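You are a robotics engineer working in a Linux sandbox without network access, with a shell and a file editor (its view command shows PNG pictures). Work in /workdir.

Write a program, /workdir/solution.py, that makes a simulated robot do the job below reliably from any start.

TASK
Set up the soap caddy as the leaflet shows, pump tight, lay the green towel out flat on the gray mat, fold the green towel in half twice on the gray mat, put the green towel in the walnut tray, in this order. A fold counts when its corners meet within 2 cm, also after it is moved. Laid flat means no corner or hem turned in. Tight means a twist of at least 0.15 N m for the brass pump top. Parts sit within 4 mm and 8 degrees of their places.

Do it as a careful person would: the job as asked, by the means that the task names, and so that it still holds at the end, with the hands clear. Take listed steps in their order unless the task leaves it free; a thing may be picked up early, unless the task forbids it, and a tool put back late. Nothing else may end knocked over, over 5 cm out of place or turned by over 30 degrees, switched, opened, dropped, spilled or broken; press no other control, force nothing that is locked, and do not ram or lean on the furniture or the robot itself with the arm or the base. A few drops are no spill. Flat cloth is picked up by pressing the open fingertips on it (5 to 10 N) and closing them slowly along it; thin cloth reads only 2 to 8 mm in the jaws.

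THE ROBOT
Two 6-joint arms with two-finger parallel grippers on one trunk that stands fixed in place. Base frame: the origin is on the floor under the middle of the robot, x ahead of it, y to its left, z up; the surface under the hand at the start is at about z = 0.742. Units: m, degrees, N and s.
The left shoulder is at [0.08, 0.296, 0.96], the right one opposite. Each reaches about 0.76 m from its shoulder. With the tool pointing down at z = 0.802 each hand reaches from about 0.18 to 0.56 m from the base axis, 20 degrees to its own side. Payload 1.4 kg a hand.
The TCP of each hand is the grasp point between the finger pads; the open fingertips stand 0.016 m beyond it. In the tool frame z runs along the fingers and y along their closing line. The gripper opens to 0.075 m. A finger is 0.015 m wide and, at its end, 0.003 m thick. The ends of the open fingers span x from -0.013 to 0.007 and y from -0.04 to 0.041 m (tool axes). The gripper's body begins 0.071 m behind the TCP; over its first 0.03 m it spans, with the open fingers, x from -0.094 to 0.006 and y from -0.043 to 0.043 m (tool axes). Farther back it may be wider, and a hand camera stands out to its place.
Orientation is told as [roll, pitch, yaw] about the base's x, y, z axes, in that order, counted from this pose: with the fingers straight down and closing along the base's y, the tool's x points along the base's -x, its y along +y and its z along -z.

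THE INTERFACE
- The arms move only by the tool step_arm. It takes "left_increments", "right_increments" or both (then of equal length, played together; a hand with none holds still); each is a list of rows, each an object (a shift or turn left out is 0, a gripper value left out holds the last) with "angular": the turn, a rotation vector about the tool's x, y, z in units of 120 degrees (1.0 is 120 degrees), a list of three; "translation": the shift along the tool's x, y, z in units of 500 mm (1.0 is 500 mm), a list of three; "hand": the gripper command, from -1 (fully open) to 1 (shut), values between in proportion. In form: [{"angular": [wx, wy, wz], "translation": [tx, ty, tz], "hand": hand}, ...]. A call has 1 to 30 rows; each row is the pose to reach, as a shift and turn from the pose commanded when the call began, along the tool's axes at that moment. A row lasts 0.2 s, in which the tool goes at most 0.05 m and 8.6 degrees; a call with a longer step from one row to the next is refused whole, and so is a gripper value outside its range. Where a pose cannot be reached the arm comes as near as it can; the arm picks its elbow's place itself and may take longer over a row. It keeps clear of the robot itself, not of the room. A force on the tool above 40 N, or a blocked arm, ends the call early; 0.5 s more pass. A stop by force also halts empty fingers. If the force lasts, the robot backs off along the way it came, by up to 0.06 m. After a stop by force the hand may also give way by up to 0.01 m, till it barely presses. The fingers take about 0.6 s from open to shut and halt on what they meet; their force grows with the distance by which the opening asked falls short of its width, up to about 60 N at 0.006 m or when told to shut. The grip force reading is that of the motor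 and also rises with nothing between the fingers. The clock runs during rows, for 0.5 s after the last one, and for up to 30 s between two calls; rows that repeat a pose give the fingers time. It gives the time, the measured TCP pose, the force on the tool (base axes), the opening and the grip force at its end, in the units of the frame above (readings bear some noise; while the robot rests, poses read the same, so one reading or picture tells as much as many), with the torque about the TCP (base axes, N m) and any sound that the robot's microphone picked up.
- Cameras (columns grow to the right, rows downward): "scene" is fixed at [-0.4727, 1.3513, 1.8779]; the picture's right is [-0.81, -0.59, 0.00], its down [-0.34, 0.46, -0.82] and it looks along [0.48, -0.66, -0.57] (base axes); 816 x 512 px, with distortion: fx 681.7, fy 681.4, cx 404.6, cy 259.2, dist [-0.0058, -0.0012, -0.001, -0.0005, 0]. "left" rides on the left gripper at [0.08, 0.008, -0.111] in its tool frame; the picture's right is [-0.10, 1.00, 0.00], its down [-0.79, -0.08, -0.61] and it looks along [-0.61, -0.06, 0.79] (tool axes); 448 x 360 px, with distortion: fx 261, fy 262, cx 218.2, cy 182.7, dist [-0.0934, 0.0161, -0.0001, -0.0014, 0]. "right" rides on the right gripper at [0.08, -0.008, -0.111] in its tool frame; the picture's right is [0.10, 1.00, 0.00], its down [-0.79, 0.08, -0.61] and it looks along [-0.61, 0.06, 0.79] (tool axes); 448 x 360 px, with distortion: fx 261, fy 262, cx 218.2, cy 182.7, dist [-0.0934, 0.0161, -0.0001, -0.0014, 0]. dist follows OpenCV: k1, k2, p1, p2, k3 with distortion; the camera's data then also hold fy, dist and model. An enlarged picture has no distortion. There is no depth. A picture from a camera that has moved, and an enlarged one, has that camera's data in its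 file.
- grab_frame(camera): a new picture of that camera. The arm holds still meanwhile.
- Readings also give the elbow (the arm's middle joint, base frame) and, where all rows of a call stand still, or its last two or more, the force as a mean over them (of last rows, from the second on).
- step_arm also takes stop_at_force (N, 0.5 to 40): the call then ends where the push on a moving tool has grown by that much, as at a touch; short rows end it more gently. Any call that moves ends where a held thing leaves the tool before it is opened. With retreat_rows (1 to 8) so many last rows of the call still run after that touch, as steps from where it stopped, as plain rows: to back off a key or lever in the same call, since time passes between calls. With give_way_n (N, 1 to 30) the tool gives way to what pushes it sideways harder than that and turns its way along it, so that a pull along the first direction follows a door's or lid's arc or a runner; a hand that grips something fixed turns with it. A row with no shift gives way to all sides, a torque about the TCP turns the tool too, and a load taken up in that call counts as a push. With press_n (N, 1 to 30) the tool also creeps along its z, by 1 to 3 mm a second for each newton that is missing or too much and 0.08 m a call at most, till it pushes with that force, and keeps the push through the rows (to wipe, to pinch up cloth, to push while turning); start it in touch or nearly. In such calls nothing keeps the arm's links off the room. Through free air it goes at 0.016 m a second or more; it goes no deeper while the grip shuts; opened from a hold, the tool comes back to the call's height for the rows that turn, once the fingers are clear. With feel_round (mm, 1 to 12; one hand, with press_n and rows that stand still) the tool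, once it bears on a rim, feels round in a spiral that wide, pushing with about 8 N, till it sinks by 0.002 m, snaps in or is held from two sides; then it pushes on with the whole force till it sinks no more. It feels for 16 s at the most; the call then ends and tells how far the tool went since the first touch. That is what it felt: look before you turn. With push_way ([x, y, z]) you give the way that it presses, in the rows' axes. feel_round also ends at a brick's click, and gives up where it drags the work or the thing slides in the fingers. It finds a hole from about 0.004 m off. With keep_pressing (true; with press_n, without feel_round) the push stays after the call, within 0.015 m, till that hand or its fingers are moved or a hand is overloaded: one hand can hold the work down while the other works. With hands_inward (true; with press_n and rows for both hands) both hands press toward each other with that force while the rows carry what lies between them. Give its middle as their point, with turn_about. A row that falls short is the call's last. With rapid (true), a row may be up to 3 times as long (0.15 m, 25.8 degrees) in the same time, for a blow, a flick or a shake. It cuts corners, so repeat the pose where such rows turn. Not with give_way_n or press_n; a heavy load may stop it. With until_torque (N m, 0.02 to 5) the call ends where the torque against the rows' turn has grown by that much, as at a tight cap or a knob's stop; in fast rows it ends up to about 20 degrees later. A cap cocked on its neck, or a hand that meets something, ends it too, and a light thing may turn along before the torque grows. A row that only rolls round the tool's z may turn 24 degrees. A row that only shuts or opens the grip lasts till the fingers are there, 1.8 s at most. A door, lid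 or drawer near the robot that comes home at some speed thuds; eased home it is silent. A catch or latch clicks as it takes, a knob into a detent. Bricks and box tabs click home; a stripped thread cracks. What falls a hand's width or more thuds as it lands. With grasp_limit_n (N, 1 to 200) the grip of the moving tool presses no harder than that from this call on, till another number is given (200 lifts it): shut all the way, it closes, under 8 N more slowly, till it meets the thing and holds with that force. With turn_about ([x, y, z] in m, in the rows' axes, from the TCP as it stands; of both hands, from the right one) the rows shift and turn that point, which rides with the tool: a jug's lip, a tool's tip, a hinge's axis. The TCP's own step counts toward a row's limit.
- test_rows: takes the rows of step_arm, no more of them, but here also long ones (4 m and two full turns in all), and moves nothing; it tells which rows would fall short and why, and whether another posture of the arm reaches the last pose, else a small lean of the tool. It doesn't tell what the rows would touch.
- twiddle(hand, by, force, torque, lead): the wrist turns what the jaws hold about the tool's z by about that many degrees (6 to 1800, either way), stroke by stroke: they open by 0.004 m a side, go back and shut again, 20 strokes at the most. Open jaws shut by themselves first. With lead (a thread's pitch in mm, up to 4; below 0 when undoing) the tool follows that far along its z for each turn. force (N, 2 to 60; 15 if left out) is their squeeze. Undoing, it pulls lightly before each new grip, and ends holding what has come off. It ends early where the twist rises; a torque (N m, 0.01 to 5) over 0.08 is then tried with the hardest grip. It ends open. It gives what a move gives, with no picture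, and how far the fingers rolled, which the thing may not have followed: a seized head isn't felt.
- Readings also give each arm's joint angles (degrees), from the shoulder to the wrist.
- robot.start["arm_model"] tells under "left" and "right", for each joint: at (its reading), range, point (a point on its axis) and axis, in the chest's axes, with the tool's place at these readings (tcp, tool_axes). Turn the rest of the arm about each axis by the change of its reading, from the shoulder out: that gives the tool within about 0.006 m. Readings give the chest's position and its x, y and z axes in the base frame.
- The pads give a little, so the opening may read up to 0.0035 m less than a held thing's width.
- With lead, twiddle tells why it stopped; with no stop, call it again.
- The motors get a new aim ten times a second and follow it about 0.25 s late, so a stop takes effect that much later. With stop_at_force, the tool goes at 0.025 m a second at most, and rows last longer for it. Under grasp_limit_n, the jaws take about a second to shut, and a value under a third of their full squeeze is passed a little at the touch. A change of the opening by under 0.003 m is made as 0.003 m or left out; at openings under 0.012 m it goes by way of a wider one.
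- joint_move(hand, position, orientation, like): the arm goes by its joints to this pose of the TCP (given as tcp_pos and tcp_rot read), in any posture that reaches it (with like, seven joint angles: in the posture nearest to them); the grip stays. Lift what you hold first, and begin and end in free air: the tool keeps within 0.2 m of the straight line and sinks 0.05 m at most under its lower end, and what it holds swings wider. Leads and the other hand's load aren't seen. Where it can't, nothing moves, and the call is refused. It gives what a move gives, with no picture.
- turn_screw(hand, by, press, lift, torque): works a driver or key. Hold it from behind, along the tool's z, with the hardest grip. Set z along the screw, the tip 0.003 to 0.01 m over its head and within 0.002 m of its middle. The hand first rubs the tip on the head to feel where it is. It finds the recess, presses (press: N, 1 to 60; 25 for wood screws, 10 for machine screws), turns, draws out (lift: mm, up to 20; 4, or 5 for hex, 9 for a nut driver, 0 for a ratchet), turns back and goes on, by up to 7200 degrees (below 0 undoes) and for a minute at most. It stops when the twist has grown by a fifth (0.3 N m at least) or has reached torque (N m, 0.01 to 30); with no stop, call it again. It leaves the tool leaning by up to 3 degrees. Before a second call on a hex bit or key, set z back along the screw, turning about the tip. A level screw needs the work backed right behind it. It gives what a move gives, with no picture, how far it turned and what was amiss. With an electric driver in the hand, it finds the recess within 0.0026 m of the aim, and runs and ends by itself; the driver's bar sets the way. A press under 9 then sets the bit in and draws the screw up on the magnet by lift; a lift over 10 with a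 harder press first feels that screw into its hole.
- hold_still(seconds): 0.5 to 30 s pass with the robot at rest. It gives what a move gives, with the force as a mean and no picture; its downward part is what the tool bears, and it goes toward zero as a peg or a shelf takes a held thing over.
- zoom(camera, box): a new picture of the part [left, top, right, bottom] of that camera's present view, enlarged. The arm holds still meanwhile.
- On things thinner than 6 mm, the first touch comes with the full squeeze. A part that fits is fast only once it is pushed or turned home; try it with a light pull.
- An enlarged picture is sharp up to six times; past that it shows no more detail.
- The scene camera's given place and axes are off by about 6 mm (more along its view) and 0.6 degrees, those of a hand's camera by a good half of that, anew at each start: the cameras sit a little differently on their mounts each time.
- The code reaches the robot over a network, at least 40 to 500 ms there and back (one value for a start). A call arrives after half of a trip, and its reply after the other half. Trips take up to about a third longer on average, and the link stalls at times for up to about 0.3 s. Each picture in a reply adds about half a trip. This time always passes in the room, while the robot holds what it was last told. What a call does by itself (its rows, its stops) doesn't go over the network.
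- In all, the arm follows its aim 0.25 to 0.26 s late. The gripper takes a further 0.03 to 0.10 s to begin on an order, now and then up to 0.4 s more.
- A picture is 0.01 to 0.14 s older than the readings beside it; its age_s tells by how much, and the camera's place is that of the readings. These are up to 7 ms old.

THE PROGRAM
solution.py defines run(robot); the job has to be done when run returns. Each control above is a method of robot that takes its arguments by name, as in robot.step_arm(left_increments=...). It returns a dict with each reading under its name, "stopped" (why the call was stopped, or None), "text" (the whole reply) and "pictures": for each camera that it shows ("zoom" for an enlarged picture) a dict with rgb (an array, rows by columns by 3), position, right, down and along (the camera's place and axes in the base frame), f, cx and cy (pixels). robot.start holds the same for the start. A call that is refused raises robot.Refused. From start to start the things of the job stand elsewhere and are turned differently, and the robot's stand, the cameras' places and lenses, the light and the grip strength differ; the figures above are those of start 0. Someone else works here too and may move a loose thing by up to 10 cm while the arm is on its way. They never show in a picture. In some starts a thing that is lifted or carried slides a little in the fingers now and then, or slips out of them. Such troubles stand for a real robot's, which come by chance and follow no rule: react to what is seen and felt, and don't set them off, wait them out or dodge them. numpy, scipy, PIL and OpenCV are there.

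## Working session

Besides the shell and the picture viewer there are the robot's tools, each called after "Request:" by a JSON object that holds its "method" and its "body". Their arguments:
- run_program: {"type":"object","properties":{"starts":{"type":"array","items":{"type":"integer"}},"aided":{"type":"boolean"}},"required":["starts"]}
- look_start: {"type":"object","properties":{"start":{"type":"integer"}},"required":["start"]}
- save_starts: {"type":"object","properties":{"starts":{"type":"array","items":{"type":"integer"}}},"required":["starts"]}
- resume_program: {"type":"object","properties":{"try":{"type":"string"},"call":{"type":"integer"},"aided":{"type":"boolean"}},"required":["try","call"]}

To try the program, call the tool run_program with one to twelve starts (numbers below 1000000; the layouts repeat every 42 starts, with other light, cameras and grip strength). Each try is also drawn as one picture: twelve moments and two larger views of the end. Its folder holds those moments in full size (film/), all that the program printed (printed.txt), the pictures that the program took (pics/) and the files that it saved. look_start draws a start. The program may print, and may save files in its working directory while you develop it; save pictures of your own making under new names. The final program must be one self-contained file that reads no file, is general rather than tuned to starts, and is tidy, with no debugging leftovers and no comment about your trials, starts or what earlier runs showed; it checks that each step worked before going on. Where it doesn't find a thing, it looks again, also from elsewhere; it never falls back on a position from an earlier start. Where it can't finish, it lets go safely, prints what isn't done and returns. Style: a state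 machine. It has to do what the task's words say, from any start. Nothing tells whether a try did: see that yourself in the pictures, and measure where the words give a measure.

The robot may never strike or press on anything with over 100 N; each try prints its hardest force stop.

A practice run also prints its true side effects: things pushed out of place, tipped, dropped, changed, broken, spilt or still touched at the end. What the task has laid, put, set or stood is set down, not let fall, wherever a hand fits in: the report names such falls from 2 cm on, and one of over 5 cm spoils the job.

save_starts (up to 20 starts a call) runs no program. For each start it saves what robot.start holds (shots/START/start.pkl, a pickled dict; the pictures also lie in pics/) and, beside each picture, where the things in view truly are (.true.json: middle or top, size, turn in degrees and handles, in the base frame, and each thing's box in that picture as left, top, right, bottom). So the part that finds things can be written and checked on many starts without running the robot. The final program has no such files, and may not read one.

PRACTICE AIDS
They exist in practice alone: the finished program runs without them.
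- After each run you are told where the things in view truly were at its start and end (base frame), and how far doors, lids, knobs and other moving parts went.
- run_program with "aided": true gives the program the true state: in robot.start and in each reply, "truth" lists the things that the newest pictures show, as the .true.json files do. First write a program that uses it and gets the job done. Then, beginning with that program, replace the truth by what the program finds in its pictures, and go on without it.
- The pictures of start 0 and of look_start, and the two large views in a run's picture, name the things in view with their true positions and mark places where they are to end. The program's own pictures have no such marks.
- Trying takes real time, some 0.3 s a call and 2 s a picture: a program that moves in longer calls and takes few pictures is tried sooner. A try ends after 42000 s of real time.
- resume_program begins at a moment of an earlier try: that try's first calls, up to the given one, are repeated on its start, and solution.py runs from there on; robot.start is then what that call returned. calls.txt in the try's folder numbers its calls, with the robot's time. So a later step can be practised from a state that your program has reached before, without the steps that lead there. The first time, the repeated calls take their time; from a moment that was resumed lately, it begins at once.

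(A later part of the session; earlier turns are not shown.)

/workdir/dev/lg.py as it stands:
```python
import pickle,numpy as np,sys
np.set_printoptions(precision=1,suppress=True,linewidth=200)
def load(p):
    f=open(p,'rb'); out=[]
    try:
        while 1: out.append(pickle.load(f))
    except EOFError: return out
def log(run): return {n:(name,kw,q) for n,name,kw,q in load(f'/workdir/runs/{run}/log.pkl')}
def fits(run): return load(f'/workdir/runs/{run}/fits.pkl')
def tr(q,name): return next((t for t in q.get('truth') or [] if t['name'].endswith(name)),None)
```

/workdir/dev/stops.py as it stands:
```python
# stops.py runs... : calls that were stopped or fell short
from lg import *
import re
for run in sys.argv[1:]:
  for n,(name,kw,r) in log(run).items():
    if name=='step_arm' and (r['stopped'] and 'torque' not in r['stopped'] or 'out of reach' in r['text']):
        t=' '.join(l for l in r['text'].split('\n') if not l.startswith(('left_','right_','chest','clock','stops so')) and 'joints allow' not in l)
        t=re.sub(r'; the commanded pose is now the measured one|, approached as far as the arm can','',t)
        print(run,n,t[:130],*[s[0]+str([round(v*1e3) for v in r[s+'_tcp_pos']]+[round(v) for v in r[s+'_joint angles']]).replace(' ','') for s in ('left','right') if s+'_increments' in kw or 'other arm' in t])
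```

Request:
{"method": "run_program", "body": {"starts": [15,37,19,30,5,18,1,2,3,4,6,7], "aided": true}}

```text
start 15: the program ran to its end; ended at 1245 s after 697 calls; force stops 0; side effects: none; picture: runs/052_start15/film.png
truly, at the start (base frame, m): square soap bottle middle [0.415, 0.508, 0.785], turned -51.0 degrees; votive candle middle [0.362, 0.348, 0.765], turned -99.0 degrees; soap dish middle [0.395, 0.423, 0.749], turned 3.0 degrees; guest soap middle [0.379, 0.26, 0.751], turned 2.0 degrees; brass pump top middle [0.642, 0.376, 0.757], turned -52.0 degrees; green towel middle [0.644, -0.403, 0.76], its own corners [[0.646, -0.315, 0.743], [0.584, -0.401, 0.743], [0.584, -0.457, 0.765], [0.714, -0.323, 0.743]], 35% lying open; gray mat top [0.505, 0.005, 0.742], turned -90.0 degrees; walnut tray top [0.433, -0.364, 0.746], turned -105.0 degrees; marble soap caddy middle [0.5, 0.31, 0.751], turned -90.0 degrees; walnut tray middle [0.433, -0.364, 0.751], turned -105.0 degrees
truly, at the end (base frame, m): square soap bottle middle [0.533, 0.344, 0.793], turned -91.0 degrees; votive candle middle [0.533, 0.273, 0.779], turned -162.0 degrees; soap dish middle [0.467, 0.31, 0.765], turned -90.0 degrees; guest soap middle [0.467, 0.31, 0.776], turned 90.0 degrees; brass pump top middle [0.542, 0.341, 0.831], turned -18.0 degrees; green towel middle [0.445, -0.364, 0.758], its own corners [[0.528, -0.311, 0.766], [0.527, -0.298, 0.749], [0.526, -0.298, 0.755], [0.529, -0.295, 0.762]], 26% lying open; gray mat top [0.505, 0.005, 0.742], turned -90.0 degrees; walnut tray top [0.433, -0.364, 0.746], turned -105.0 degrees; walnut tray middle [0.433, -0.364, 0.751], turned -105.0 degrees; marble soap caddy middle [0.5, 0.31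, 0.751], turned -90.0 degrees; pump stand middle [0.677, 0.352, 0.76], turned -65.0 degrees
filled False [-0.9  1.3  1.4] [-7.5 -3.4  0. ]
SLID 0.15 H 0.57 [  2.2   7.1 170.7] B 0.64 10 H 0.6 [ 0.1 -0.  -2.3] down [0.5 0.5 0. ]
!! 438 look f0 a0.28 [241. 150.] mis 115 over 323 0.35
!! 520 look f0 a0.45 [379. 231.] mis 100 over 32 0.47
!! 539 look f0 a0.50 [412. 188.] mis 102 over 6 0.49
Setback in "shake the towel out": the towel slipped or caught on something
!! 575 look f0 a0.57 [434. 198.] mis 84 over 42 0.59
!! 599 look f0 a0.99 [358. 265.] mis 8 over -2 0.98
!! 619 look f1 a1.01 [361. 137.] mis 5 over -14 [[-1, -1], [5, 8]]
!! 636 look f2 a1.02 [182. 140.] mis 7 over -28 out [ 1. -0.  7. -8.] far [ 2. -0.  1. -2.] spread 15
!! 654 tray a0.95 [179. 136.] mis 7 over -13 at [  5. -12.] out [ 2.  1.  5. -8.] far [-1. -2.  1.  2.] spread 13
!! 677 look f2 a0.97 [177. 138.] mis 7 over 272 out [ 2.  1.  5. -8.] far [-1. -2.  1.  2.] spread 13
!! 695 tray a0.96 [182. 134.] mis 9 over -10 at [12. -2.] out [  2.   2.   6. -10.] far [-1. -2. -0.  4.] spread 16

start 37: the program ran to its end; ended at 1302 s after 798 calls; force stops 0; side effects: none; picture: runs/052_start37/film.png
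truly, at the start (base frame, m): square soap bottle middle [0.382, 0.474, 0.785], turned -42.0 degrees; votive candle middle [0.285, 0.478, 0.765], turned -137.0 degrees; soap dish middle [0.218, 0.355, 0.749], turned 17.0 degrees; guest soap middle [0.21, 0.214, 0.751], turned -9.0 degrees; brass pump top middle [0.441, 0.374, 0.755], turned 131.0 degrees; green towel middle [0.54, -0.435, 0.761], its own corners [[0.538, -0.345, 0.743], [0.488, -0.442, 0.743], [0.477, -0.514, 0.763], [0.616, -0.349, 0.743]], 33% lying open; gray mat top [0.355, -0.045, 0.742], turned -90.0 degrees; walnut tray top [0.263, -0.415, 0.746], turned -86.0 degrees; pump stand middle [0.399, 0.383, 0.76], turned -90.0 degrees; marble soap caddy middle [0.35, 0.26, 0.751], turned -90.0 degrees; walnut tray middle [0.263, -0.415, 0.751], turned -86.0 degrees
truly, at the end (base frame, m): square soap bottle middle [0.383, 0.294, 0.793], turned -91.0 degrees; votive candle middle [0.384, 0.223, 0.779], turned -166.0 degrees; soap dish middle [0.317, 0.26, 0.765], turned -90.0 degrees; guest soap middle [0.318, 0.261, 0.776], turned -90.0 degrees; brass pump top middle [0.374, 0.297, 0.831], turned 162.0 degrees; green towel middle [0.378, -0.057, 0.747], its own corners [[0.493, 0.12, 0.75], [0.519, -0.214, 0.756], [0.344, -0.222, 0.745], [0.243, 0.109, 0.748]], 89% lying open; gray mat top [0.355, -0.045, 0.742], turned -90.0 degrees; walnut tray top [0.261, -0.416, 0.746], turned -86.0 degrees; marble soap caddy middle [0.35, 0.26, 0.751], turned -90.0 degrees; pump stand middle [0.399, 0.383, 0.76], turned -90.0 degrees; walnut tray middle [0.261, -0.416, 0.751], turned -86.0 degrees; soap caddy leaflet middle [0.624, 0.228, 0.873], turned -91.0 degrees
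!! 451 look f0 a0.26 [236. 164.] mis 122 over 298 0.33
Setback in "shake the towel out": the towel hangs in a lump
!! 489 look f0 a0.33 [237. 179.] mis 101 over 105 0.37
!! 517 look f0 a0.56 [428. 207.] mis 80 over 28 0.58
Setback in "open the towel": the jaws missed the towel
!! 533 look f0 a0.56 [418. 208.] mis 87 over 18 0.58
Setback in "shake the towel out": the jaws missed the towel
!! 546 look f0 a0.57 [420. 208.] mis 82 over 18 0.58
!! 567 look f0 a0.96 [374. 267.] mis 32 over -5 0.95
!! 592 look f0 a0.97 [359. 264.] mis 19 over -8 0.96
!! 612 look f0 a1.00 [359. 271.] mis 10 over -7 0.98
Setback in "fold the towel": the hands would meet
!! 629 look f0 a1.00 [365. 264.] mis 7 over -11 1.00
Setback in "fold the towel": the hands would meet
!! 646 look f0 a1.01 [370. 261.] mis 8 over -9 1.00
!! 670 look f1 a1.01 [369. 137.] mis 7 over 1 [[-7, 9], [23, 21]]
!! 687 look f2 a1.00 [184. 137.] mis 6 over -22 out [-6.  4.  0.  1.] far [  4.  -1.  10. -13.] spread 23
!! 706 tray a0.87 [169. 135.] mis 16 over -16 at [ 4. 10.] out [-2.  4. -1. -1.] far [  4.  -3.  10. -10.] spread 20
!! 733 look f2 a0.89 [176. 132.] mis 12 over 252 out [-2.  4. -1. -1.] far [  4.  -3.  10. -10.] spread 20
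!! 779 look f0 a0.55 [412. 211.] mis 93 over 2 0.56
Not done: towel flat on the mat, first fold, second fold, towel in the tray

start 19: the program ran to its end; ended at 1511 s after 825 calls; force stops 0; side effects: none; picture: runs/052_start19/film.png
truly, at the start (base frame, m): square soap bottle middle [0.176, 0.631, 0.785], turned 9.0 degrees; votive candle middle [0.294, 0.575, 0.765], turned 88.0 degrees; soap dish middle [0.206, 0.536, 0.749], turned 12.0 degrees; guest soap middle [0.236, 0.412, 0.751], turned 1.0 degrees; brass pump top middle [0.351, 0.57, 0.759], turned -7.0 degrees; green towel middle [0.53, -0.187, 0.762], its own corners [[0.528, -0.093, 0.743], [0.472, -0.185, 0.743], [0.465, -0.245, 0.766], [0.588, -0.112, 0.743]], 33% lying open; gray mat top [0.355, 0.155, 0.742], turned -90.0 degrees; walnut tray top [0.294, -0.233, 0.746], turned -74.0 degrees; marble soap caddy middle [0.35, 0.46, 0.751], turned -90.0 degrees; walnut tray middle [0.294, -0.233, 0.751], turned -74.0 degrees; pump stand middle [0.399, 0.583, 0.76], turned -90.0 degrees
truly, at the end (base frame, m): square soap bottle middle [0.383, 0.494, 0.793], turned -92.0 degrees; votive candle middle [0.383, 0.423, 0.779], turned 31.0 degrees; soap dish middle [0.318, 0.461, 0.765], turned -91.0 degrees; guest soap middle [0.316, 0.459, 0.776], turned -90.0 degrees; brass pump top middle [0.375, 0.492, 0.831], turned -168.0 degrees; green towel middle [0.373, 0.156, 0.745], its own corners [[0.255, 0.335, 0.747], [0.256, -0.021, 0.745], [0.506, -0.011, 0.746], [0.502, 0.325, 0.745]], 97% lying open; gray mat top [0.355, 0.155, 0.742], turned -90.0 degrees; walnut tray top [0.294, -0.233, 0.746], turned -74.0 degrees; walnut tray middle [0.294, -0.233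, 0.751], turned -74.0 degrees; marble soap caddy middle [0.35, 0.461, 0.751], turned -91.0 degrees; pump stand middle [0.399, 0.583, 0.76], turned -90.0 degrees; soap caddy leaflet middle [0.695, 0.258, 0.873], turned -90.0 degrees
Setback in "set the pump on": no clear way for the left arm
Setback in "seat the candle": no clear way for the left arm
!! 404 look f0 a0.27 [241. 145.] mis 131 over 250 0.33
!! 434 look f0 a0.56 [377. 226.] mis 85 over 19 0.57
!! 455 look f0 a0.98 [359. 265.] mis 12 over -4 0.96
!! 479 look f1 a1.02 [372. 141.] mis 13 over 6 [[20, -18], [-6, 1]]
!! 527 look f0 a0.56 [412. 213.] mis 83 over 22 0.57
!! 547 look f0 a0.99 [362. 268.] mis 10 over -4 0.97
!! 571 look f1 a1.03 [364. 139.] mis 5 over -2 [[15, -8], [-2, 2]]
!! 592 look f2 a1.01 [190. 144.] mis 12 over -2 out [-8. -9. 16.  1.] far [  4.   5.   2. -11.] spread 25
Setback in "shake the towel out": the towel hangs in a lump
!! 614 look f0 a0.17 [165. 144.] mis 158 over 39 0.21
!! 649 look f0 a0.45 [393. 173.] mis 96 over 61 0.49
!! 672 look f0 a0.63 [409. 240.] mis 83 over 13 0.60
!! 753 look f0 a0.44 [406. 175.] mis 94 over 11 0.45
!! 772 look f0 a0.57 [446. 168.] mis 85 over 29 0.55
!! 806 look f0 a0.52 [438. 187.] mis 95 over 31 0.53
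Not done: towel flat on the mat, first fold, second fold, towel in the tray

start 30: the program ran to its end; ended at 1411 s after 753 calls; force stops 0; side effects: none; picture: runs/052_start30/film.png
truly, at the start (base frame, m): square soap bottle middle [0.461, 0.659, 0.785], turned -119.0 degrees; votive candle middle [0.306, 0.636, 0.765], turned -6.0 degrees; soap dish middle [0.315, 0.554, 0.749], turned 0.0 degrees; guest soap middle [0.308, 0.441, 0.751], turned -32.0 degrees; brass pump top middle [0.6, 0.509, 0.755], turned 55.0 degrees; green towel middle [0.595, -0.207, 0.757], its own corners [[0.562, -0.124, 0.746], [0.517, -0.233, 0.743], [0.583, -0.356, 0.743], [0.702, -0.163, 0.743]], 41% lying open; gray mat top [0.455, 0.155, 0.742], turned -90.0 degrees; walnut tray top [0.424, -0.212, 0.746], turned -92.0 degrees; marble soap caddy middle [0.45, 0.46, 0.751], turned -90.0 degrees; walnut tray middle [0.424, -0.212, 0.751], turned -92.0 degrees; pump stand middle [0.499, 0.583, 0.76], turned -90.0 degrees
truly, at the end (base frame, m): square soap bottle middle [0.483, 0.494, 0.793], turned 179.0 degrees; votive candle middle [0.483, 0.423, 0.779], turned -63.0 degrees; soap dish middle [0.418, 0.46, 0.765], turned -90.0 degrees; guest soap middle [0.418, 0.462, 0.776], turned 90.0 degrees; brass pump top middle [0.489, 0.488, 0.831], turned -48.0 degrees; green towel middle [0.443, -0.207, 0.758], its own corners [[0.512, -0.282, 0.766], [0.513, -0.288, 0.772], [0.512, -0.27, 0.779], [0.51, -0.284, 0.75]], 26% lying open; gray mat top [0.455, 0.155, 0.742], turned -90.0 degrees; walnut tray top [0.429, -0.208, 0.746], turned -91.0 degrees; walnut tray middle [0.429, -0.208, 0.751], turned -91.0 degrees; marble soap caddy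 middle [0.45, 0.46, 0.751], turned -90.0 degrees; pump stand middle [0.499, 0.583, 0.76], turned -90.0 degrees
Setback in "seat the candle": no clear way for the left arm
!! 479 look f0 a0.33 [225. 202.] mis 123 over 300 0.41
!! 546 look f0 a0.43 [410. 180.] mis 97 over 24 0.48
!! 566 look f0 a0.60 [410. 223.] mis 90 over 5 0.59
!! 628 look f0 a0.55 [417. 202.] mis 87 over 13 0.58
!! 652 look f0 a0.95 [359. 274.] mis 19 over -10 0.95
!! 672 look f0 a0.90 [366. 264.] mis 27 over -6 0.91
!! 696 look f0 a0.98 [360. 273.] mis 12 over -4 0.97
!! 716 look f1 a1.00 [355. 139.] mis 7 over -25 [[8, -4], [2, 3]]
!! 733 look f2 a0.96 [186. 136.] mis 8 over -43 out [ 1. -1.  8. -8.] far [ 2.  6. -1. -7.] spread 17
!! 751 tray a0.97 [187. 135.] mis 7 over 1 at [13.  1.] out [  3.   1.   7. -11.] far [-2.  0.  0.  2.] spread 18

start 5: the program ran to its end; ended at 1262 s after 740 calls; force stops 0; side effects: none; picture: runs/052_start5/film.png
truly, at the start (base frame, m): square soap bottle middle [0.437, 0.489, 0.785], turned 96.0 degrees; votive candle middle [0.353, 0.336, 0.765], turned -108.0 degrees; soap dish middle [0.349, 0.428, 0.749], turned 1.0 degrees; guest soap middle [0.365, 0.246, 0.751], turned 7.0 degrees; brass pump top middle [0.701, 0.358, 0.755], turned -171.0 degrees; green towel middle [0.707, -0.348, 0.759], its own corners [[0.738, -0.268, 0.743], [0.652, -0.336, 0.743], [0.642, -0.389, 0.78], [0.781, -0.262, 0.743]], 32% lying open; gray mat top [0.505, 0.005, 0.742], turned -90.0 degrees; walnut tray top [0.417, -0.347, 0.746], turned -83.0 degrees; pump stand middle [0.549, 0.433, 0.76], turned -90.0 degrees; marble soap caddy middle [0.5, 0.31, 0.751], turned -90.0 degrees; walnut tray middle [0.417, -0.347, 0.751], turned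 -83.0 degrees
truly, at the end (base frame, m): square soap bottle middle [0.534, 0.345, 0.793], turned 90.0 degrees; votive candle middle [0.534, 0.273, 0.779], turned 150.0 degrees; soap dish middle [0.468, 0.31, 0.765], turned -90.0 degrees; guest soap middle [0.469, 0.31, 0.776], turned -90.0 degrees; brass pump top middle [0.528, 0.338, 0.831], turned -128.0 degrees; green towel middle [0.424, -0.354, 0.758], its own corners [[0.476, -0.264, 0.756], [0.479, -0.259, 0.762], [0.48, -0.273, 0.768], [0.477, -0.264, 0.749]], 26% lying open; gray mat top [0.505, 0.005, 0.742], turned -90.0 degrees; walnut tray top [0.417, -0.347, 0.746], turned -83.0 degrees; walnut tray middle [0.417, -0.347, 0.751], turned -83.0 degrees; marble soap caddy middle [0.5, 0.31, 0.751], turned -90.0 degrees; pump stand middle [0.549, 0.433, 0.76], turned -90.0 degrees
SLID 0.25 H 0.42 [ -3.6   4.9 -70.2] B 0.79 9 H 0.43 [0.4 0.1 8.1] down [1.3 1.5 2.6]
Setback in "seat the candle": the candle slipped out of the jaws
!! 583 look f0 a0.24 [221. 151.] mis 130 over 256 0.32
!! 613 look f0 a0.52 [403. 198.] mis 93 over 9 0.54
!! 638 look f0 a0.96 [355. 263.] mis 34 over 1 0.97
!! 659 look f0 a0.78 [360. 217.] mis 32 over -1 0.79
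!! 683 look f0 a0.98 [360. 267.] mis 10 over -8 0.98
!! 703 look f1 a1.02 [362. 137.] mis 5 over -24 [[-1, 2], [3, 10]]
!! 720 look f2 a1.02 [185. 141.] mis 8 over -35 out [-2. -0.  9. -6.] far [ 1. -0.  2. -3.] spread 16
!! 738 tray a0.98 [179. 138.] mis 7 over -14 at [ 6. -8.] out [ 1.  1.  6. -8.] far [-1. -2.  1.  1.] spread 14

start 18: the program ran to its end; ended at 1158 s after 764 calls; force stops 0; side effects: none; picture: runs/052_start18/film.png
truly, at the start (base frame, m): square soap bottle middle [0.585, 0.305, 0.785], turned 82.0 degrees; votive candle middle [0.371, 0.324, 0.765], turned 12.0 degrees; soap dish middle [0.268, 0.3, 0.749], turned 11.0 degrees; guest soap middle [0.262, 0.396, 0.751], turned -85.0 degrees; brass pump top middle [0.583, 0.416, 0.755], turned 161.0 degrees; green towel middle [0.57, -0.463, 0.759], its own corners [[0.603, -0.379, 0.743], [0.515, -0.45, 0.743], [0.497, -0.51, 0.767], [0.677, -0.404, 0.743]], 32% lying open; gray mat top [0.405, -0.095, 0.742], turned -90.0 degrees; walnut tray top [0.319, -0.463, 0.746], turned -85.0 degrees; pump stand middle [0.449, 0.333, 0.76], turned -90.0 degrees; marble soap caddy middle [0.4, 0.21, 0.751], turned -90.0 degrees; walnut tray middle [0.319, -0.463, 0.751], turned -85.0 degrees
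truly, at the end (base frame, m): square soap bottle middle [0.433, 0.244, 0.793], turned 89.0 degrees; votive candle middle [0.434, 0.173, 0.779], turned -15.0 degrees; soap dish middle [0.368, 0.21, 0.765], turned -90.0 degrees; guest soap middle [0.368, 0.21, 0.776], turned 90.0 degrees; brass pump top middle [0.441, 0.239, 0.831], turned -31.0 degrees; green towel middle [0.327, -0.464, 0.758], its own corners [[0.383, -0.377, 0.755], [0.379, -0.37, 0.764], [0.38, -0.383, 0.768], [0.386, -0.376, 0.749]], 26% lying open; gray mat top [0.405, -0.095, 0.742], turned -90.0 degrees; walnut tray top [0.319, -0.463, 0.746], turned -85.0 degrees; marble soap caddy middle [0.4, 0.21, 0.751], turned -90.0 degrees; pump stand middle [0.449, 0.333, 0.76], turned -90.0 degrees; walnut tray middle [0.319, -0.463, 0.751], turned -85.0 degrees
lost bottle
lost soap
lost soap
lost soap
!! 490 look f0 a0.26 [229. 149.] mis 126 over 269 0.32
Setback in "shake the towel out": the hands would meet
!! 536 look f0 a0.25 [246. 135.] mis 117 over 129 0.29
!! 580 look f0 a0.56 [418. 206.] mis 86 over 6 0.58
!! 605 look f0 a0.90 [368. 258.] mis 34 over 3 0.90
!! 630 look f0 a0.89 [360. 262.] mis 23 over 3 0.89
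!! 654 look f0 a0.97 [358. 266.] mis 15 over -9 0.96
!! 678 look f0 a0.92 [374. 254.] mis 18 over -16 0.88
!! 702 look f0 a0.98 [359. 261.] mis 8 over 1 0.97
!! 726 look f1 a1.02 [365. 138.] mis 6 over -17 [[-5, 4], [7, 11]]
!! 743 look f2 a1.01 [185. 141.] mis 7 over -29 out [-5. -1. 10. -4.] far [ 6.  1. -2. -6.] spread 17
!! 762 tray a0.96 [181. 133.] mis 7 over -20 at [ 4. -1.] out [ 0. -1.  7. -6.] far [ 4.  1. -3. -2.] spread 13

start 1: the program ran to its end; ended at 897 s after 612 calls; force stops 0; side effects: none; picture: runs/052_start1/film.png
truly, at the start (base frame, m): square soap bottle middle [0.24, 0.562, 0.785], turned -21.0 degrees; votive candle middle [0.496, 0.535, 0.765], turned 24.0 degrees; soap dish middle [0.223, 0.466, 0.749], turned -1.0 degrees; guest soap middle [0.225, 0.319, 0.751], turned -9.0 degrees; brass pump top middle [0.388, 0.576, 0.755], turned 40.0 degrees; green towel middle [0.541, -0.3, 0.759], its own corners [[0.568, -0.215, 0.743], [0.485, -0.288, 0.743], [0.476, -0.343, 0.78], [0.636, -0.223, 0.743]], 33% lying open; gray mat top [0.355, 0.055, 0.742], turned -90.0 degrees; pump stand middle [0.399, 0.483, 0.76], turned -90.0 degrees; marble soap caddy middle [0.35, 0.36, 0.751], turned -90.0 degrees; walnut tray middle [0.27, -0.325, 0.751], turned -97.0 degrees
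truly, at the end (base frame, m): square soap bottle middle [0.382, 0.394, 0.793], turned -90.0 degrees; votive candle middle [0.383, 0.324, 0.779], turned -8.0 degrees; soap dish middle [0.317, 0.36, 0.765], turned -89.0 degrees; guest soap middle [0.316, 0.36, 0.776], turned -89.0 degrees; brass pump top middle [0.373, 0.392, 0.831], turned -167.0 degrees; green towel middle [0.278, -0.321, 0.758], its own corners [[0.331, -0.417, 0.761], [0.33, -0.408, 0.754], [0.332, -0.404, 0.749], [0.332, -0.405, 0.768]], 26% lying open; gray mat top [0.355, 0.055, 0.742], turned -90.0 degrees; walnut tray top [0.27, -0.325, 0.746], turned -97.0 degrees; marble soap caddy middle [0.349, 0.36, 0.751], turned -90.0 degrees; walnut tray middle [0.27, -0.325, 0.751], turned -97.0 degrees; pump stand middle [0.399, 0.483, 0.76], turned -90.0 degrees; soap caddy leaflet middle [0.659, 0.269, 0.873], turned -82.0 degrees
lost bottle
!! 491 look f0 a0.28 [225. 154.] mis 122 over 256 0.33
!! 521 look f0 a0.62 [357. 257.] mis 93 over 8 0.62
!! 546 look f0 a0.99 [366. 268.] mis 11 over -10 0.96
!! 570 look f1 a1.06 [368. 139.] mis 7 over -14 [[5, -7], [0, 1]]
!! 591 look f2 a1.03 [190. 138.] mis 7 over -16 out [ 0. -0.  6. -6.] far [-0.  1.  1. -2.] spread 12
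!! 610 tray a0.96 [186. 133.] mis 8 over -12 at [7. 5.] out [-5. -0.  8. -4.] far [ 0. -1.  0.  1.] spread 13

start 2: the program ran to its end; ended at 437 s after 245 calls; force stops 0; side effects: none; picture: runs/052_start2/film.png
truly, at the start (base frame, m): square soap bottle middle [0.558, 0.449, 0.785], turned -113.0 degrees; votive candle middle [0.386, 0.5, 0.765], turned 49.0 degrees; soap dish middle [0.296, 0.512, 0.749], turned -178.0 degrees; guest soap middle [0.265, 0.345, 0.751], turned 9.0 degrees; brass pump top middle [0.537, 0.58, 0.755], turned -14.0 degrees; green towel middle [0.565, -0.304, 0.76], its own corners [[0.577, -0.208, 0.743], [0.514, -0.298, 0.743], [0.47, -0.414, 0.761], [0.648, -0.229, 0.743]], 36% lying open; gray mat top [0.405, 0.055, 0.742], turned -90.0 degrees; walnut tray top [0.352, -0.334, 0.746], turned -107.0 degrees; pump stand middle [0.474, 0.529, 0.76], turned -98.0 degrees; marble soap caddy middle [0.4, 0.36, 0.751], turned -90.0 degrees; walnut tray middle [0.352, -0.334, 0.751], turned -107.0 degrees
truly, at the end (base frame, m): square soap bottle middle [0.439, 0.376, 0.798], turned -118.0 degrees; votive candle middle [0.386, 0.5, 0.765], turned 49.0 degrees; soap dish middle [0.296, 0.512, 0.749], turned -178.0 degrees; guest soap middle [0.265, 0.345, 0.751], turned 9.0 degrees; brass pump top middle [0.438, 0.367, 0.836], turned -45.0 degrees; green towel middle [0.565, -0.304, 0.76], its own corners [[0.577, -0.208, 0.743], [0.514, -0.298, 0.743], [0.47, -0.414, 0.761], [0.648, -0.229, 0.743]], 36% lying open; gray mat top [0.405, 0.055, 0.742], turned -90.0 degrees; walnut tray top [0.352, -0.334, 0.746], turned -107.0 degrees; walnut tray middle [0.352, -0.334, 0.751], turned -107.0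 degrees; marble soap caddy middle [0.4, 0.364, 0.751], turned -118.0 degrees; pump stand middle [0.472, 0.528, 0.76], turned -96.0 degrees; soap caddy leaflet middle [0.728, 0.231, 0.873], turned -96.0 degrees
lost bottle
SLID 0.24 H 0.54 [-0.6  4.5  8. ] B 0.79 6 H 0.62 [-0.3 -0.1 -7.3] B 0.79 6 H 0.62 [0.3 0.
Setback in "set the pump on": the pump has moved
Setback in "set the pump on": the pump has moved
Setback in "tighten the pump": the pump is not on the bottle
Setback in "tighten the pump": the pump is not on the bottle
Setback in "tighten the pump": the pump is not on the bottle
Setback in "tighten the pump": the pump is not on the bottle
Setback in "tighten the pump": the pump is not on the bottle
Not done: pump on and tight, candle in its pocket, dish in its pocket, soap in the dish, t

start 3: the program ran to its end; ended at 1657 s after 806 calls; force stops 0; side effects: none; picture: runs/052_start3/film.png
truly, at the start (base frame, m): square soap bottle middle [0.317, 0.604, 0.785], turned -43.0 degrees; votive candle middle [0.236, 0.513, 0.765], turned -90.0 degrees; soap dish middle [0.413, 0.559, 0.749], turned -70.0 degrees; guest soap middle [0.205, 0.641, 0.751], turned 151.0 degrees; brass pump top middle [0.533, 0.527, 0.784], turned -17.0 degrees; green towel middle [0.538, -0.296, 0.76], its own corners [[0.531, -0.191, 0.743], [0.48, -0.298, 0.743], [0.46, -0.419, 0.774], [0.618, -0.216, 0.745]], 38% lying open; gray mat top [0.355, 0.105, 0.742], turned -90.0 degrees; walnut tray top [0.301, -0.278, 0.746], turned -105.0 degrees; marble soap caddy middle [0.35, 0.41, 0.751], turned -90.0 degrees; walnut tray middle [0.301, -0.278, 0.751], turned -105.0 degrees; pump stand middle [0.524, 0.53, 0.76], turned -107.0 degrees
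truly, at the end (base frame, m): square soap bottle middle [0.383, 0.444, 0.793], turned -91.0 degrees; votive candle middle [0.383, 0.373, 0.779], turned -150.0 degrees; soap dish middle [0.318, 0.41, 0.765], turned 90.0 degrees; guest soap middle [0.317, 0.412, 0.776], turned -91.0 degrees; brass pump top middle [0.39, 0.45, 0.831], turned 43.0 degrees; green towel middle [0.291, 0.117, 0.751], its own corners [[0.393, 0.196, 0.745], [0.231, -0.099, 0.75], [0.331, 0.031, 0.748], [0.262, 0.329, 0.743]], 52% lying open; gray mat top [0.355, 0.105, 0.742], turned -90.0 degrees; walnut tray top [0.301, -0.278, 0.746], turned -105.0 degrees; walnut tray middle [0.301, -0.278, 0.751], turned -105.0 degrees; marble soap caddy middle [0.35, 0.41, 0.751], turned -90.0 degrees; soap caddy leaflet middle [0.664, 0.21, 0.873], turned -77.0 degrees; pump stand middle [0.517, 0.522, 0.76], turned -105.0 degrees
!! 364 look f0 a0.29 [266. 154.] mis 117 over 329 0.38
Setback in "shake the towel out": the hands would meet
!! 446 look f0 a0.40 [308. 156.] mis 98 over 31 0.41
!! 491 look f0 a0.53 [422. 182.] mis 90 over 8 0.54
!! 516 look f0 a0.90 [374. 257.] mis 31 over 17 0.90
!! 540 look f0 a0.88 [363. 244.] mis 38 over -16 0.88
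!! 560 look f0 a0.96 [354. 264.] mis 19 over -11 0.95
!! 584 look f0 a0.92 [356. 257.] mis 30 over -14 0.91
!! 604 look f0 a0.93 [354. 266.] mis 21 over -9 0.92
!! 628 look f0 a0.92 [358. 255.] mis 27 over -14 0.91
!! 657 look f0 a0.46 [381. 186.] mis 111 over 2 0.48
!! 679 look f0 a0.75 [283. 271.] mis 50 over -1 0.76
Setback in "lay the towel flat": the hands would meet
!! 696 look f0 a0.77 [306. 262.] mis 51 over -5 0.76
!! 717 look f0 a0.84 [317. 265.] mis 34 over -5 0.83
Setback in "lay the towel flat": the hands would meet
!! 745 look f0 a0.36 [353. 124.] mis 94 over 96 0.36
Not done: towel flat on the mat, first fold, second fold, towel in the tray

start 4: the program ran to its end; ended at 1059 s after 598 calls; force stops 0; side effects: none; picture: runs/052_start4/film.png
truly, at the start (base frame, m): square soap bottle middle [0.349, 0.62, 0.785], turned 114.0 degrees; votive candle middle [0.246, 0.445, 0.765], turned -106.0 degrees; soap dish middle [0.336, 0.527, 0.749], turned 6.0 degrees; guest soap middle [0.263, 0.375, 0.751], turned -1.0 degrees; brass pump top middle [0.55, 0.603, 0.755], turned -77.0 degrees; green towel middle [0.556, -0.275, 0.763], its own corners [[0.581, -0.181, 0.743], [0.505, -0.261, 0.743], [0.453, -0.378, 0.771], [0.63, -0.212, 0.743]], 34% lying open; gray mat top [0.405, 0.105, 0.742], turned -90.0 degrees; walnut tray top [0.311, -0.254, 0.746], turned -87.0 degrees; marble soap caddy middle [0.4, 0.41, 0.751], turned -90.0 degrees; pump stand middle [0.449, 0.533, 0.76], turned -90.0 degrees; walnut tray middle [0.311, -0.254, 0.751], turned -87.0 degrees; soap caddy leaflet middle [0.718, 0.323, 0.873], turned -90.0 degrees
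truly, at the end (base frame, m): square soap bottle middle [0.433, 0.444, 0.793], turned 89.0 degrees; votive candle middle [0.433, 0.372, 0.779], turned -167.0 degrees; soap dish middle [0.367, 0.409, 0.765], turned -90.0 degrees; guest soap middle [0.367, 0.408, 0.776], turned -90.0 degrees; brass pump top middle [0.442, 0.444, 0.831], turned -1.0 degrees; green towel middle [0.316, -0.256, 0.758], its own corners [[0.385, -0.341, 0.763], [0.377, -0.34, 0.755], [0.377, -0.331, 0.749], [0.384, -0.33, 0.771]], 27% lying open; gray mat top [0.405, 0.105, 0.742], turned -90.0 degrees; walnut tray top [0.311, -0.254, 0.746], turned -87.0 degrees; walnut tray middle [0.311, -0.254, 0.751], turned -87.0 degrees; marble soap caddy middle [0.4, 0.41, 0.751], turned -90.0 degrees; pump stand middle [0.449, 0.533, 0.76], turned -90.0 degrees; soap caddy leaflet middle [0.718, 0.323, 0.873], turned -90.0 degrees
!! 378 look f0 a0.31 [253. 153.] mis 123 over 306 0.34
!! 457 look f0 a0.57 [428. 199.] mis 95 over 14 0.59
!! 483 look f0 a0.96 [356. 267.] mis 15 over 7 0.95
!! 503 look f0 a0.97 [378. 260.] mis 13 over -10 0.97
Setback in "fold the towel": the hands would meet
!! 520 look f0 a0.99 [376. 259.] mis 11 over -11 0.99
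Setback in "fold the towel": the hands would meet
!! 537 look f0 a1.00 [376. 260.] mis 11 over -11 1.00
!! 561 look f1 a1.04 [366. 136.] mis 6 over -12 [[3, -8], [-3, -4]]
!! 578 look f2 a1.04 [188. 142.] mis 8 over -24 out [-1.  3.  4. -6.] far [-2. -3.  3.  3.] spread 10
!! 596 tray a1.01 [183. 138.] mis 8 over -15 at [6. 2.] out [-5.  4.  6. -5.] far [-3. -4.  4.  4.] spread 13

start 6: the program ran to its end; ended at 1479 s after 890 calls; force stops 0; side effects: none; picture: runs/052_start6/film.png
truly, at the start (base frame, m): square soap bottle middle [0.59, 0.431, 0.785], turned 78.0 degrees; votive candle middle [0.354, 0.499, 0.765], turned -143.0 degrees; soap dish middle [0.449, 0.487, 0.749], turned -90.0 degrees; guest soap middle [0.304, 0.243, 0.751], turned 4.0 degrees; brass pump top middle [0.604, 0.356, 0.755], turned 89.0 degrees; green towel middle [0.676, -0.356, 0.758], its own corners [[0.65, -0.27, 0.743], [0.625, -0.376, 0.743], [0.637, -0.465, 0.767], [0.745, -0.248, 0.743]], 34% lying open; gray mat top [0.455, -0.045, 0.742], turned -90.0 degrees; walnut tray top [0.397, -0.414, 0.746], turned -88.0 degrees; pump stand middle [0.499, 0.383, 0.76], turned -90.0 degrees; walnut tray middle [0.397, -0.414, 0.751], turned -88.0 degrees; marble soap caddy middle [0.45, 0.26, 0.751], turned -90.0 degrees
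truly, at the end (base frame, m): square soap bottle middle [0.483, 0.294, 0.793], turned 89.0 degrees; votive candle middle [0.483, 0.223, 0.779], turned -169.0 degrees; soap dish middle [0.418, 0.26, 0.765], turned 90.0 degrees; guest soap middle [0.417, 0.26, 0.776], turned -90.0 degrees; brass pump top middle [0.475, 0.29, 0.831], turned -152.0 degrees; green towel middle [0.452, -0.04, 0.745], its own corners [[0.348, 0.145, 0.745], [0.316, -0.21, 0.745], [0.569, -0.218, 0.751], [0.59, 0.124, 0.745]], 98% lying open; gray mat top [0.455, -0.045, 0.742], turned -90.0 degrees; walnut tray top [0.397, -0.414, 0.746], turned -88.0 degrees; marble soap caddy middle [0.45, 0.26, 0.751], turned -90.0 degrees; walnut tray middle [0.397, -0.414, 0.751], turned -88.0 degrees; pump stand middle [0.499, 0.383, 0.76], turned -90.0 degrees
lost bottle
SLID 0.42 H 0.69 [  2.    4.3 -58.3] B 0.67 2 H 0.7 [-0.  -0.1 -1. ] down [2.2 0.1 1.1]
SLID 0.17 H 0.41 [ -3.8   3.4 274.4] H 0.36 [-0.2 -0.2 -0.9]confirm pump 0.46 0.74 [  1.1 
Setback in "seat the candle": no clear way for the left arm
SLID 0.26 H 0.7 [  -0.     4.8 -105.3]== let go call 270 t=390 cpu=56
SLID 0.32 H 0.66 [ -0.3  12.8 203.8] B 0.71 2 H 0.61 [ 0.  -0.2 -7.5] down [ 0.6 -0.7 -2.1
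Setback in "seat the dish": no clear way for the left arm
Setback in "set down": no clear way for the left arm
!! 464 look f0 a0.27 [227. 162.] mis 123 over 226 0.34
!! 512 look f0 a0.43 [368. 207.] mis 104 over 20 0.45
!! 531 look f0 a0.45 [398. 189.] mis 110 over -2 0.45
!! 566 look f0 a0.53 [399. 198.] mis 99 over 47 0.59
!! 588 look f0 a0.85 [362. 262.] mis 57 over -4 0.82
!! 611 look f0 a0.98 [358. 267.] mis 23 over -3 0.98
!! 631 look f0 a0.82 [360. 232.] mis 26 over -15 0.81
!! 655 look f0 a0.97 [359. 268.] mis 11 over -2 0.96
!! 675 look f1 a0.99 [362. 131.] mis 7 over -23 [[-47, 3], [-43, 7]]
!! 692 look f2 a1.00 [192. 138.] mis 10 over -61 out [ -3.  -4.  18. -10.] far [  8.   9. -25.   8.] spread 43
!! 711 tray a0.93 [179. 135.] mis 18 over -12 at [10. -3.] out [  2.  -1. -14.  14.] far [  6.   7.  16. -30.] spread 54
!! 734 look f2 a0.99 [183. 141.] mis 12 over 254 out [  2.  -1. -14.  14.] far [  6.   7.  16. -30.] spread 54
Setback in "shake the towel out": the towel hangs in a lump
!! 772 look f0 a0.19 [168. 146.] mis 149 over 68 0.22
!! 808 look f0 a0.38 [435. 134.] mis 94 over 44 0.40
!! 871 look f0 a0.43 [432. 161.] mis 87 over 14 0.44
Not done: towel flat on the mat, first fold, second fold, towel in the tray

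start 7: the program ran to its end; ended at 1175 s after 604 calls; force stops 0; side effects: none; picture: runs/052_start7/film.png
truly, at the start (base frame, m): square soap bottle middle [0.35, 0.591, 0.785], turned 141.0 degrees; votive candle middle [0.368, 0.501, 0.765], turned 34.0 degrees; soap dish middle [0.609, 0.463, 0.749], turned -26.0 degrees; guest soap middle [0.278, 0.317, 0.751], turned 11.0 degrees; brass pump top middle [0.532, 0.561, 0.755], turned 84.0 degrees; green towel middle [0.551, -0.354, 0.759], its own corners [[0.558, -0.259, 0.743], [0.459, -0.334, 0.77], [0.477, -0.442, 0.745], [0.64, -0.27, 0.743]], 38% lying open; gray mat top [0.405, 0.055, 0.742], turned -90.0 degrees; walnut tray top [0.375, -0.311, 0.746], turned -90.0 degrees; pump stand middle [0.449, 0.483, 0.76], turned -90.0 degrees; marble soap caddy middle [0.4, 0.36, 0.751], turned -90.0 degrees; walnut tray middle [0.375, -0.311, 0.751], turned -90.0 degrees
truly, at the end (base frame, m): square soap bottle middle [0.433, 0.394, 0.793], turned 89.0 degrees; votive candle middle [0.433, 0.322, 0.779], turned -25.0 degrees; soap dish middle [0.368, 0.36, 0.765], turned -90.0 degrees; guest soap middle [0.368, 0.36, 0.776], turned -90.0 degrees; brass pump top middle [0.44, 0.389, 0.831], turned -35.0 degrees; green towel middle [0.377, -0.315, 0.758], its own corners [[0.446, -0.386, 0.755], [0.452, -0.395, 0.762], [0.453, -0.379, 0.772], [0.451, -0.382, 0.749]], 27% lying open; gray mat top [0.405, 0.055, 0.742], turned -90.0 degrees; walnut tray top [0.375, -0.311, 0.746], turned -90.0 degrees; walnut tray middle [0.375, -0.311, 0.751], turned -90.0 degrees; marble soap caddy middle [0.4, 0.36, 0.751], turned -90.0 degrees; pump stand middle [0.449, 0.483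, 0.76], turned -90.0 degrees; soap caddy leaflet middle [0.72, 0.178, 0.873], turned -91.0 degrees
!! 422 look f0 a0.31 [213. 183.] mis 118 over 303 0.38
!! 470 look f0 a0.39 [430. 164.] mis 99 over 14 0.42
!! 517 look f0 a0.48 [333. 242.] mis 106 over -4 0.50
!! 543 look f0 a0.99 [357. 266.] mis 8 over -10 0.98
!! 567 look f1 a1.03 [366. 137.] mis 7 over -14 [[1, -7], [-1, -1]]
!! 584 look f2 a1.04 [195. 144.] mis 9 over -50 out [-4. -3. 11. -5.] far [ 1.  1.  1. -3.] spread 16
!! 602 tray a1.00 [186. 135.] mis 8 over -7 at [ 2. -3.] out [-3. -0. 10. -6.] far [ 1. -5. -0.  4.] spread 16
```

```bash
cd /workdir/dev
export OMP_NUM_THREADS=1; python stops.py 052_start{15,37,19,30,5,18,1,2,3,4,6,7} | cut -c1-220; cut -c1-330 ../runs/052_start2/out.txt | sed -n '/set the pump on call/,$p' | head -70
```

```text
052_start15 545 stopped in row 11 (right hand): the held thing left the tool r[626,-197,756,14,66,0,56,32,114,42]
052_start37 537 right hand out of reach: row 4 (row 4: the arm would meet the robot's body; short by 0.006 m and 0.0 degrees) r[212,-228,783,41,20,0,139,35,99,-26]
052_start37 538 right hand out of reach: row 1 (row 1: the arm would meet the robot's body; short by 0.004 m and 0.0 degrees) r[211,-229,778,41,21,0,139,34,99,-26]
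052_start37 539 right hand out of reach: row 1 (row 1: the arm would meet the robot's body; short by 0.0 m and 0.0 degrees) r[211,-229,778,41,21,0,139,34,99,-26]
052_start19 687 stopped in row 9 (right hand): the held thing left the tool r[387,28,766,48,60,0,62,56,88,-43]
052_start19 778 stopped in row 9 (left hand): the held thing left the tool l[489,359,761,-13,50,0,84,42,89,60]
052_start30 553 stopped in row 11 (left hand): the held thing left the tool l[281,364,762,-22,19,0,139,18,88,24] r[350,4,769,40,43,0,96,34,87,65]
052_start5 228 stopped in row 9 (left hand): the held thing left the tool l[457,274,834,9,37,0,89,51,92,-48]
052_start5 645 stopped in row 11 (right hand): the held thing left the tool l[377,113,762,29,42,0,99,36,88,8] r[458,-168,764,19,52,0,79,48,86,-25]
052_start18 507 left hand out of reach: row 1 (row 1: the arm can't take that pose from this posture; short by 0.0 m and 5.0 degrees) l[356,-216,774,58,63,0,60,23,75,-26]
052_start18 612 stopped in row 10 (right hand): the held thing left the tool l[360,47,765,39,47,0,89,42,87,-6] r[305,-240,761,13,24,0,131,22,87,-9]
052_start3 414 stopped in row 9 (left hand): the held thing left the tool l[331,166,766,33,31,0,118,30,92,-40]
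052_start3 664 stopped in row 8 (right hand): the held thing left the tool l[376,103,762,28,44,0,95,41,91,34] r[256,-88,758,38,24,0,134,22,90,101]
052_start3 703 stopped in row 11 (right hand): the held thing left the tool l[494,229,760,6,51,0,82,42,92,44] r[484,-10,761,36,62,0,59,50,110,66]
052_start3 724 stopped in row 11 (left hand): the held thing left the tool l[257,216,761,24,25,0,133,28,88,-9] r[261,-22,767,51,42,0,99,42,88,14]
052_start4 464 stopped in row 11 (right hand): the held thing left the tool l[438,161,763,16,49,0,86,44,86,22] r[293,-90,761,32,27,0,129,22,87,97]
052_start6 479 stopped in row 10 (left hand): the held thing left the tool l[484,-48,761,35,65,0,55,41,64,-48]
052_start6 573 stopped in row 11 (left hand): the held thing left the tool l[446,-39,760,41,64,0,56,49,98,40] r[280,-249,761,-3,20,0,142,20,82,65]
052_start6 787 stopped in row 10 (left hand): the held thing left the tool l[370,-10,766,46,60,0,64,57,88,-19]
052_start7 524 stopped in row 9 (left hand): the held thing left the tool l[344,240,760,2,27,0,128,24,87,67] r[470,-8,764,35,65,0,52,55,97,40]
== set the pump on call 82 t=146 cpu=40
confirm pump 0.17 0.51 [   -1.8  -712.3 -2745.9] [   9.8    5.    -1.8 -881.6]
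plan pump 4.5 2.2 False
confirm pump 0.61 [   6.2    2.4    0.4 -260.2]
confirm pump 0.11 [-4.5 -4.   0.1 21. ]
Setback in "set the pump on": the pump has moved
== set down call 94 t=166 cpu=44
== let go call 94 t=166 cpu=44
== set the pump on call 95 t=169 cpu=44
confirm pump 0.17 0.36 [  3.   70.4 966.2] [  2.   -0.7   3.1 193.8]
plan pump 2.3 1.2 True
confirm pump 0.07 [ -6.   -3.4  -0.2 -23.1]
Setback in "set the pump on": the pump has moved
== set down call 103 t=184 cpu=47
== let go call 103 t=184 cpu=47
== set the pump on call 104 t=187 cpu=47
confirm pump 0.07 0.54 [ -3.2  59.2 218.7] [-13.6  -6.1  -3.1   7.7]
plan pump 5.5 1.3 True
confirm pump 0.69 [ 0.   3.4  0.4 18.2]
confirm pump 0.57 [-0.5  0.5  0.5  5.5]
 grip 0.0287 H 0.6 [-0.5 -0.8 -2.4] B 0.45 3 H 0.6 [ 0.3 -0.6 -4.4] B 0.0 4 H 0.53 [-0.2  0.2 -6.6] down [ 1.6 -1.1  2.7]
 B 0.0 5 H 0.55 [ 0.3 -0.4  3. ] down [ 2.5 -0.   2.6]
 B 0.0 6 H 0.55 [ 0.1 -0.2  0.9] down [-0.2 -0.4  0.5]
confirm pump 0.67 0.68 [ 0.2 -1.8 -3.3] [-1.   0.7  0.2  4.2]
 filled True [-1.   0.7  0.2] [-1.1  0.9  0. ]
== tighten the pump call 168 t=267 cpu=52
confirm pump 0.55 [ 0.2 -0.2 -0.  -5.2]
 twist 111 confirm pump 0.55 [ 0.3 -0.3 -0.2 -0.5]
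 twist 167 confirm pump 0.43 [ -0.1  -1.   -0.2 -18.7]
 twist 194 confirm pump 0.56 [ 0.2  1.  -0.1  9.9]
 twist 167 confirm pump 0.43 [-0.2 -0.3 -0.  -3.2]
 twist 195 confirm pump 0.56 [ 0.6  0.6  0.2 22.2]
 twist 160 confirm pump 0.08 [ -4.1   6.    0.1 -25.6]
Setback in "tighten the pump": the pump is not on the bottle
== set down call 234 t=421 cpu=55
== let go call 234 t=421 cpu=55
== tighten the pump call 234 t=421 cpu=55
confirm pump 0.09 [ -5.5   5.5   0.1 -32.1]
Setback in "tighten the pump": the pump is not on the bottle
== set down call 236 t=423 cpu=55
== let go call 236 t=423 cpu=55
== tighten the pump call 237 t=426 cpu=55
confirm pump -0.01 [ -1.1   2.5  -0.1 -21.4]
Setback in "tighten the pump": the pump is not on the bottle
== set down call 239 t=427 cpu=55
== let go call 239 t=427 cpu=55
== tighten the pump call 239 t=427 cpu=55
confirm pump 0.07 [ -3.2   4.5   0.  -26.1]
Setback in "tighten the pump": the pump is not on the bottle
== set down call 241 t=429 cpu=56
== let go call 241 t=429 cpu=56
== tighten the pump call 241 t=429 cpu=56
confirm pump 0.02 [ -2.9   6.4  -0.  -41.2]
Setback in "tighten the pump": the pump is not on the bottle
== set down call 243 t=431 cpu=56
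== let go call 243 t=431 cpu=56
== withdraw call 243 t=431 cpu=56
Not done: pump on and tight, candle in its pocket, dish in its pocket, soap in the dish, towel flat on the mat, first fold, second fold, towel in the tray
```

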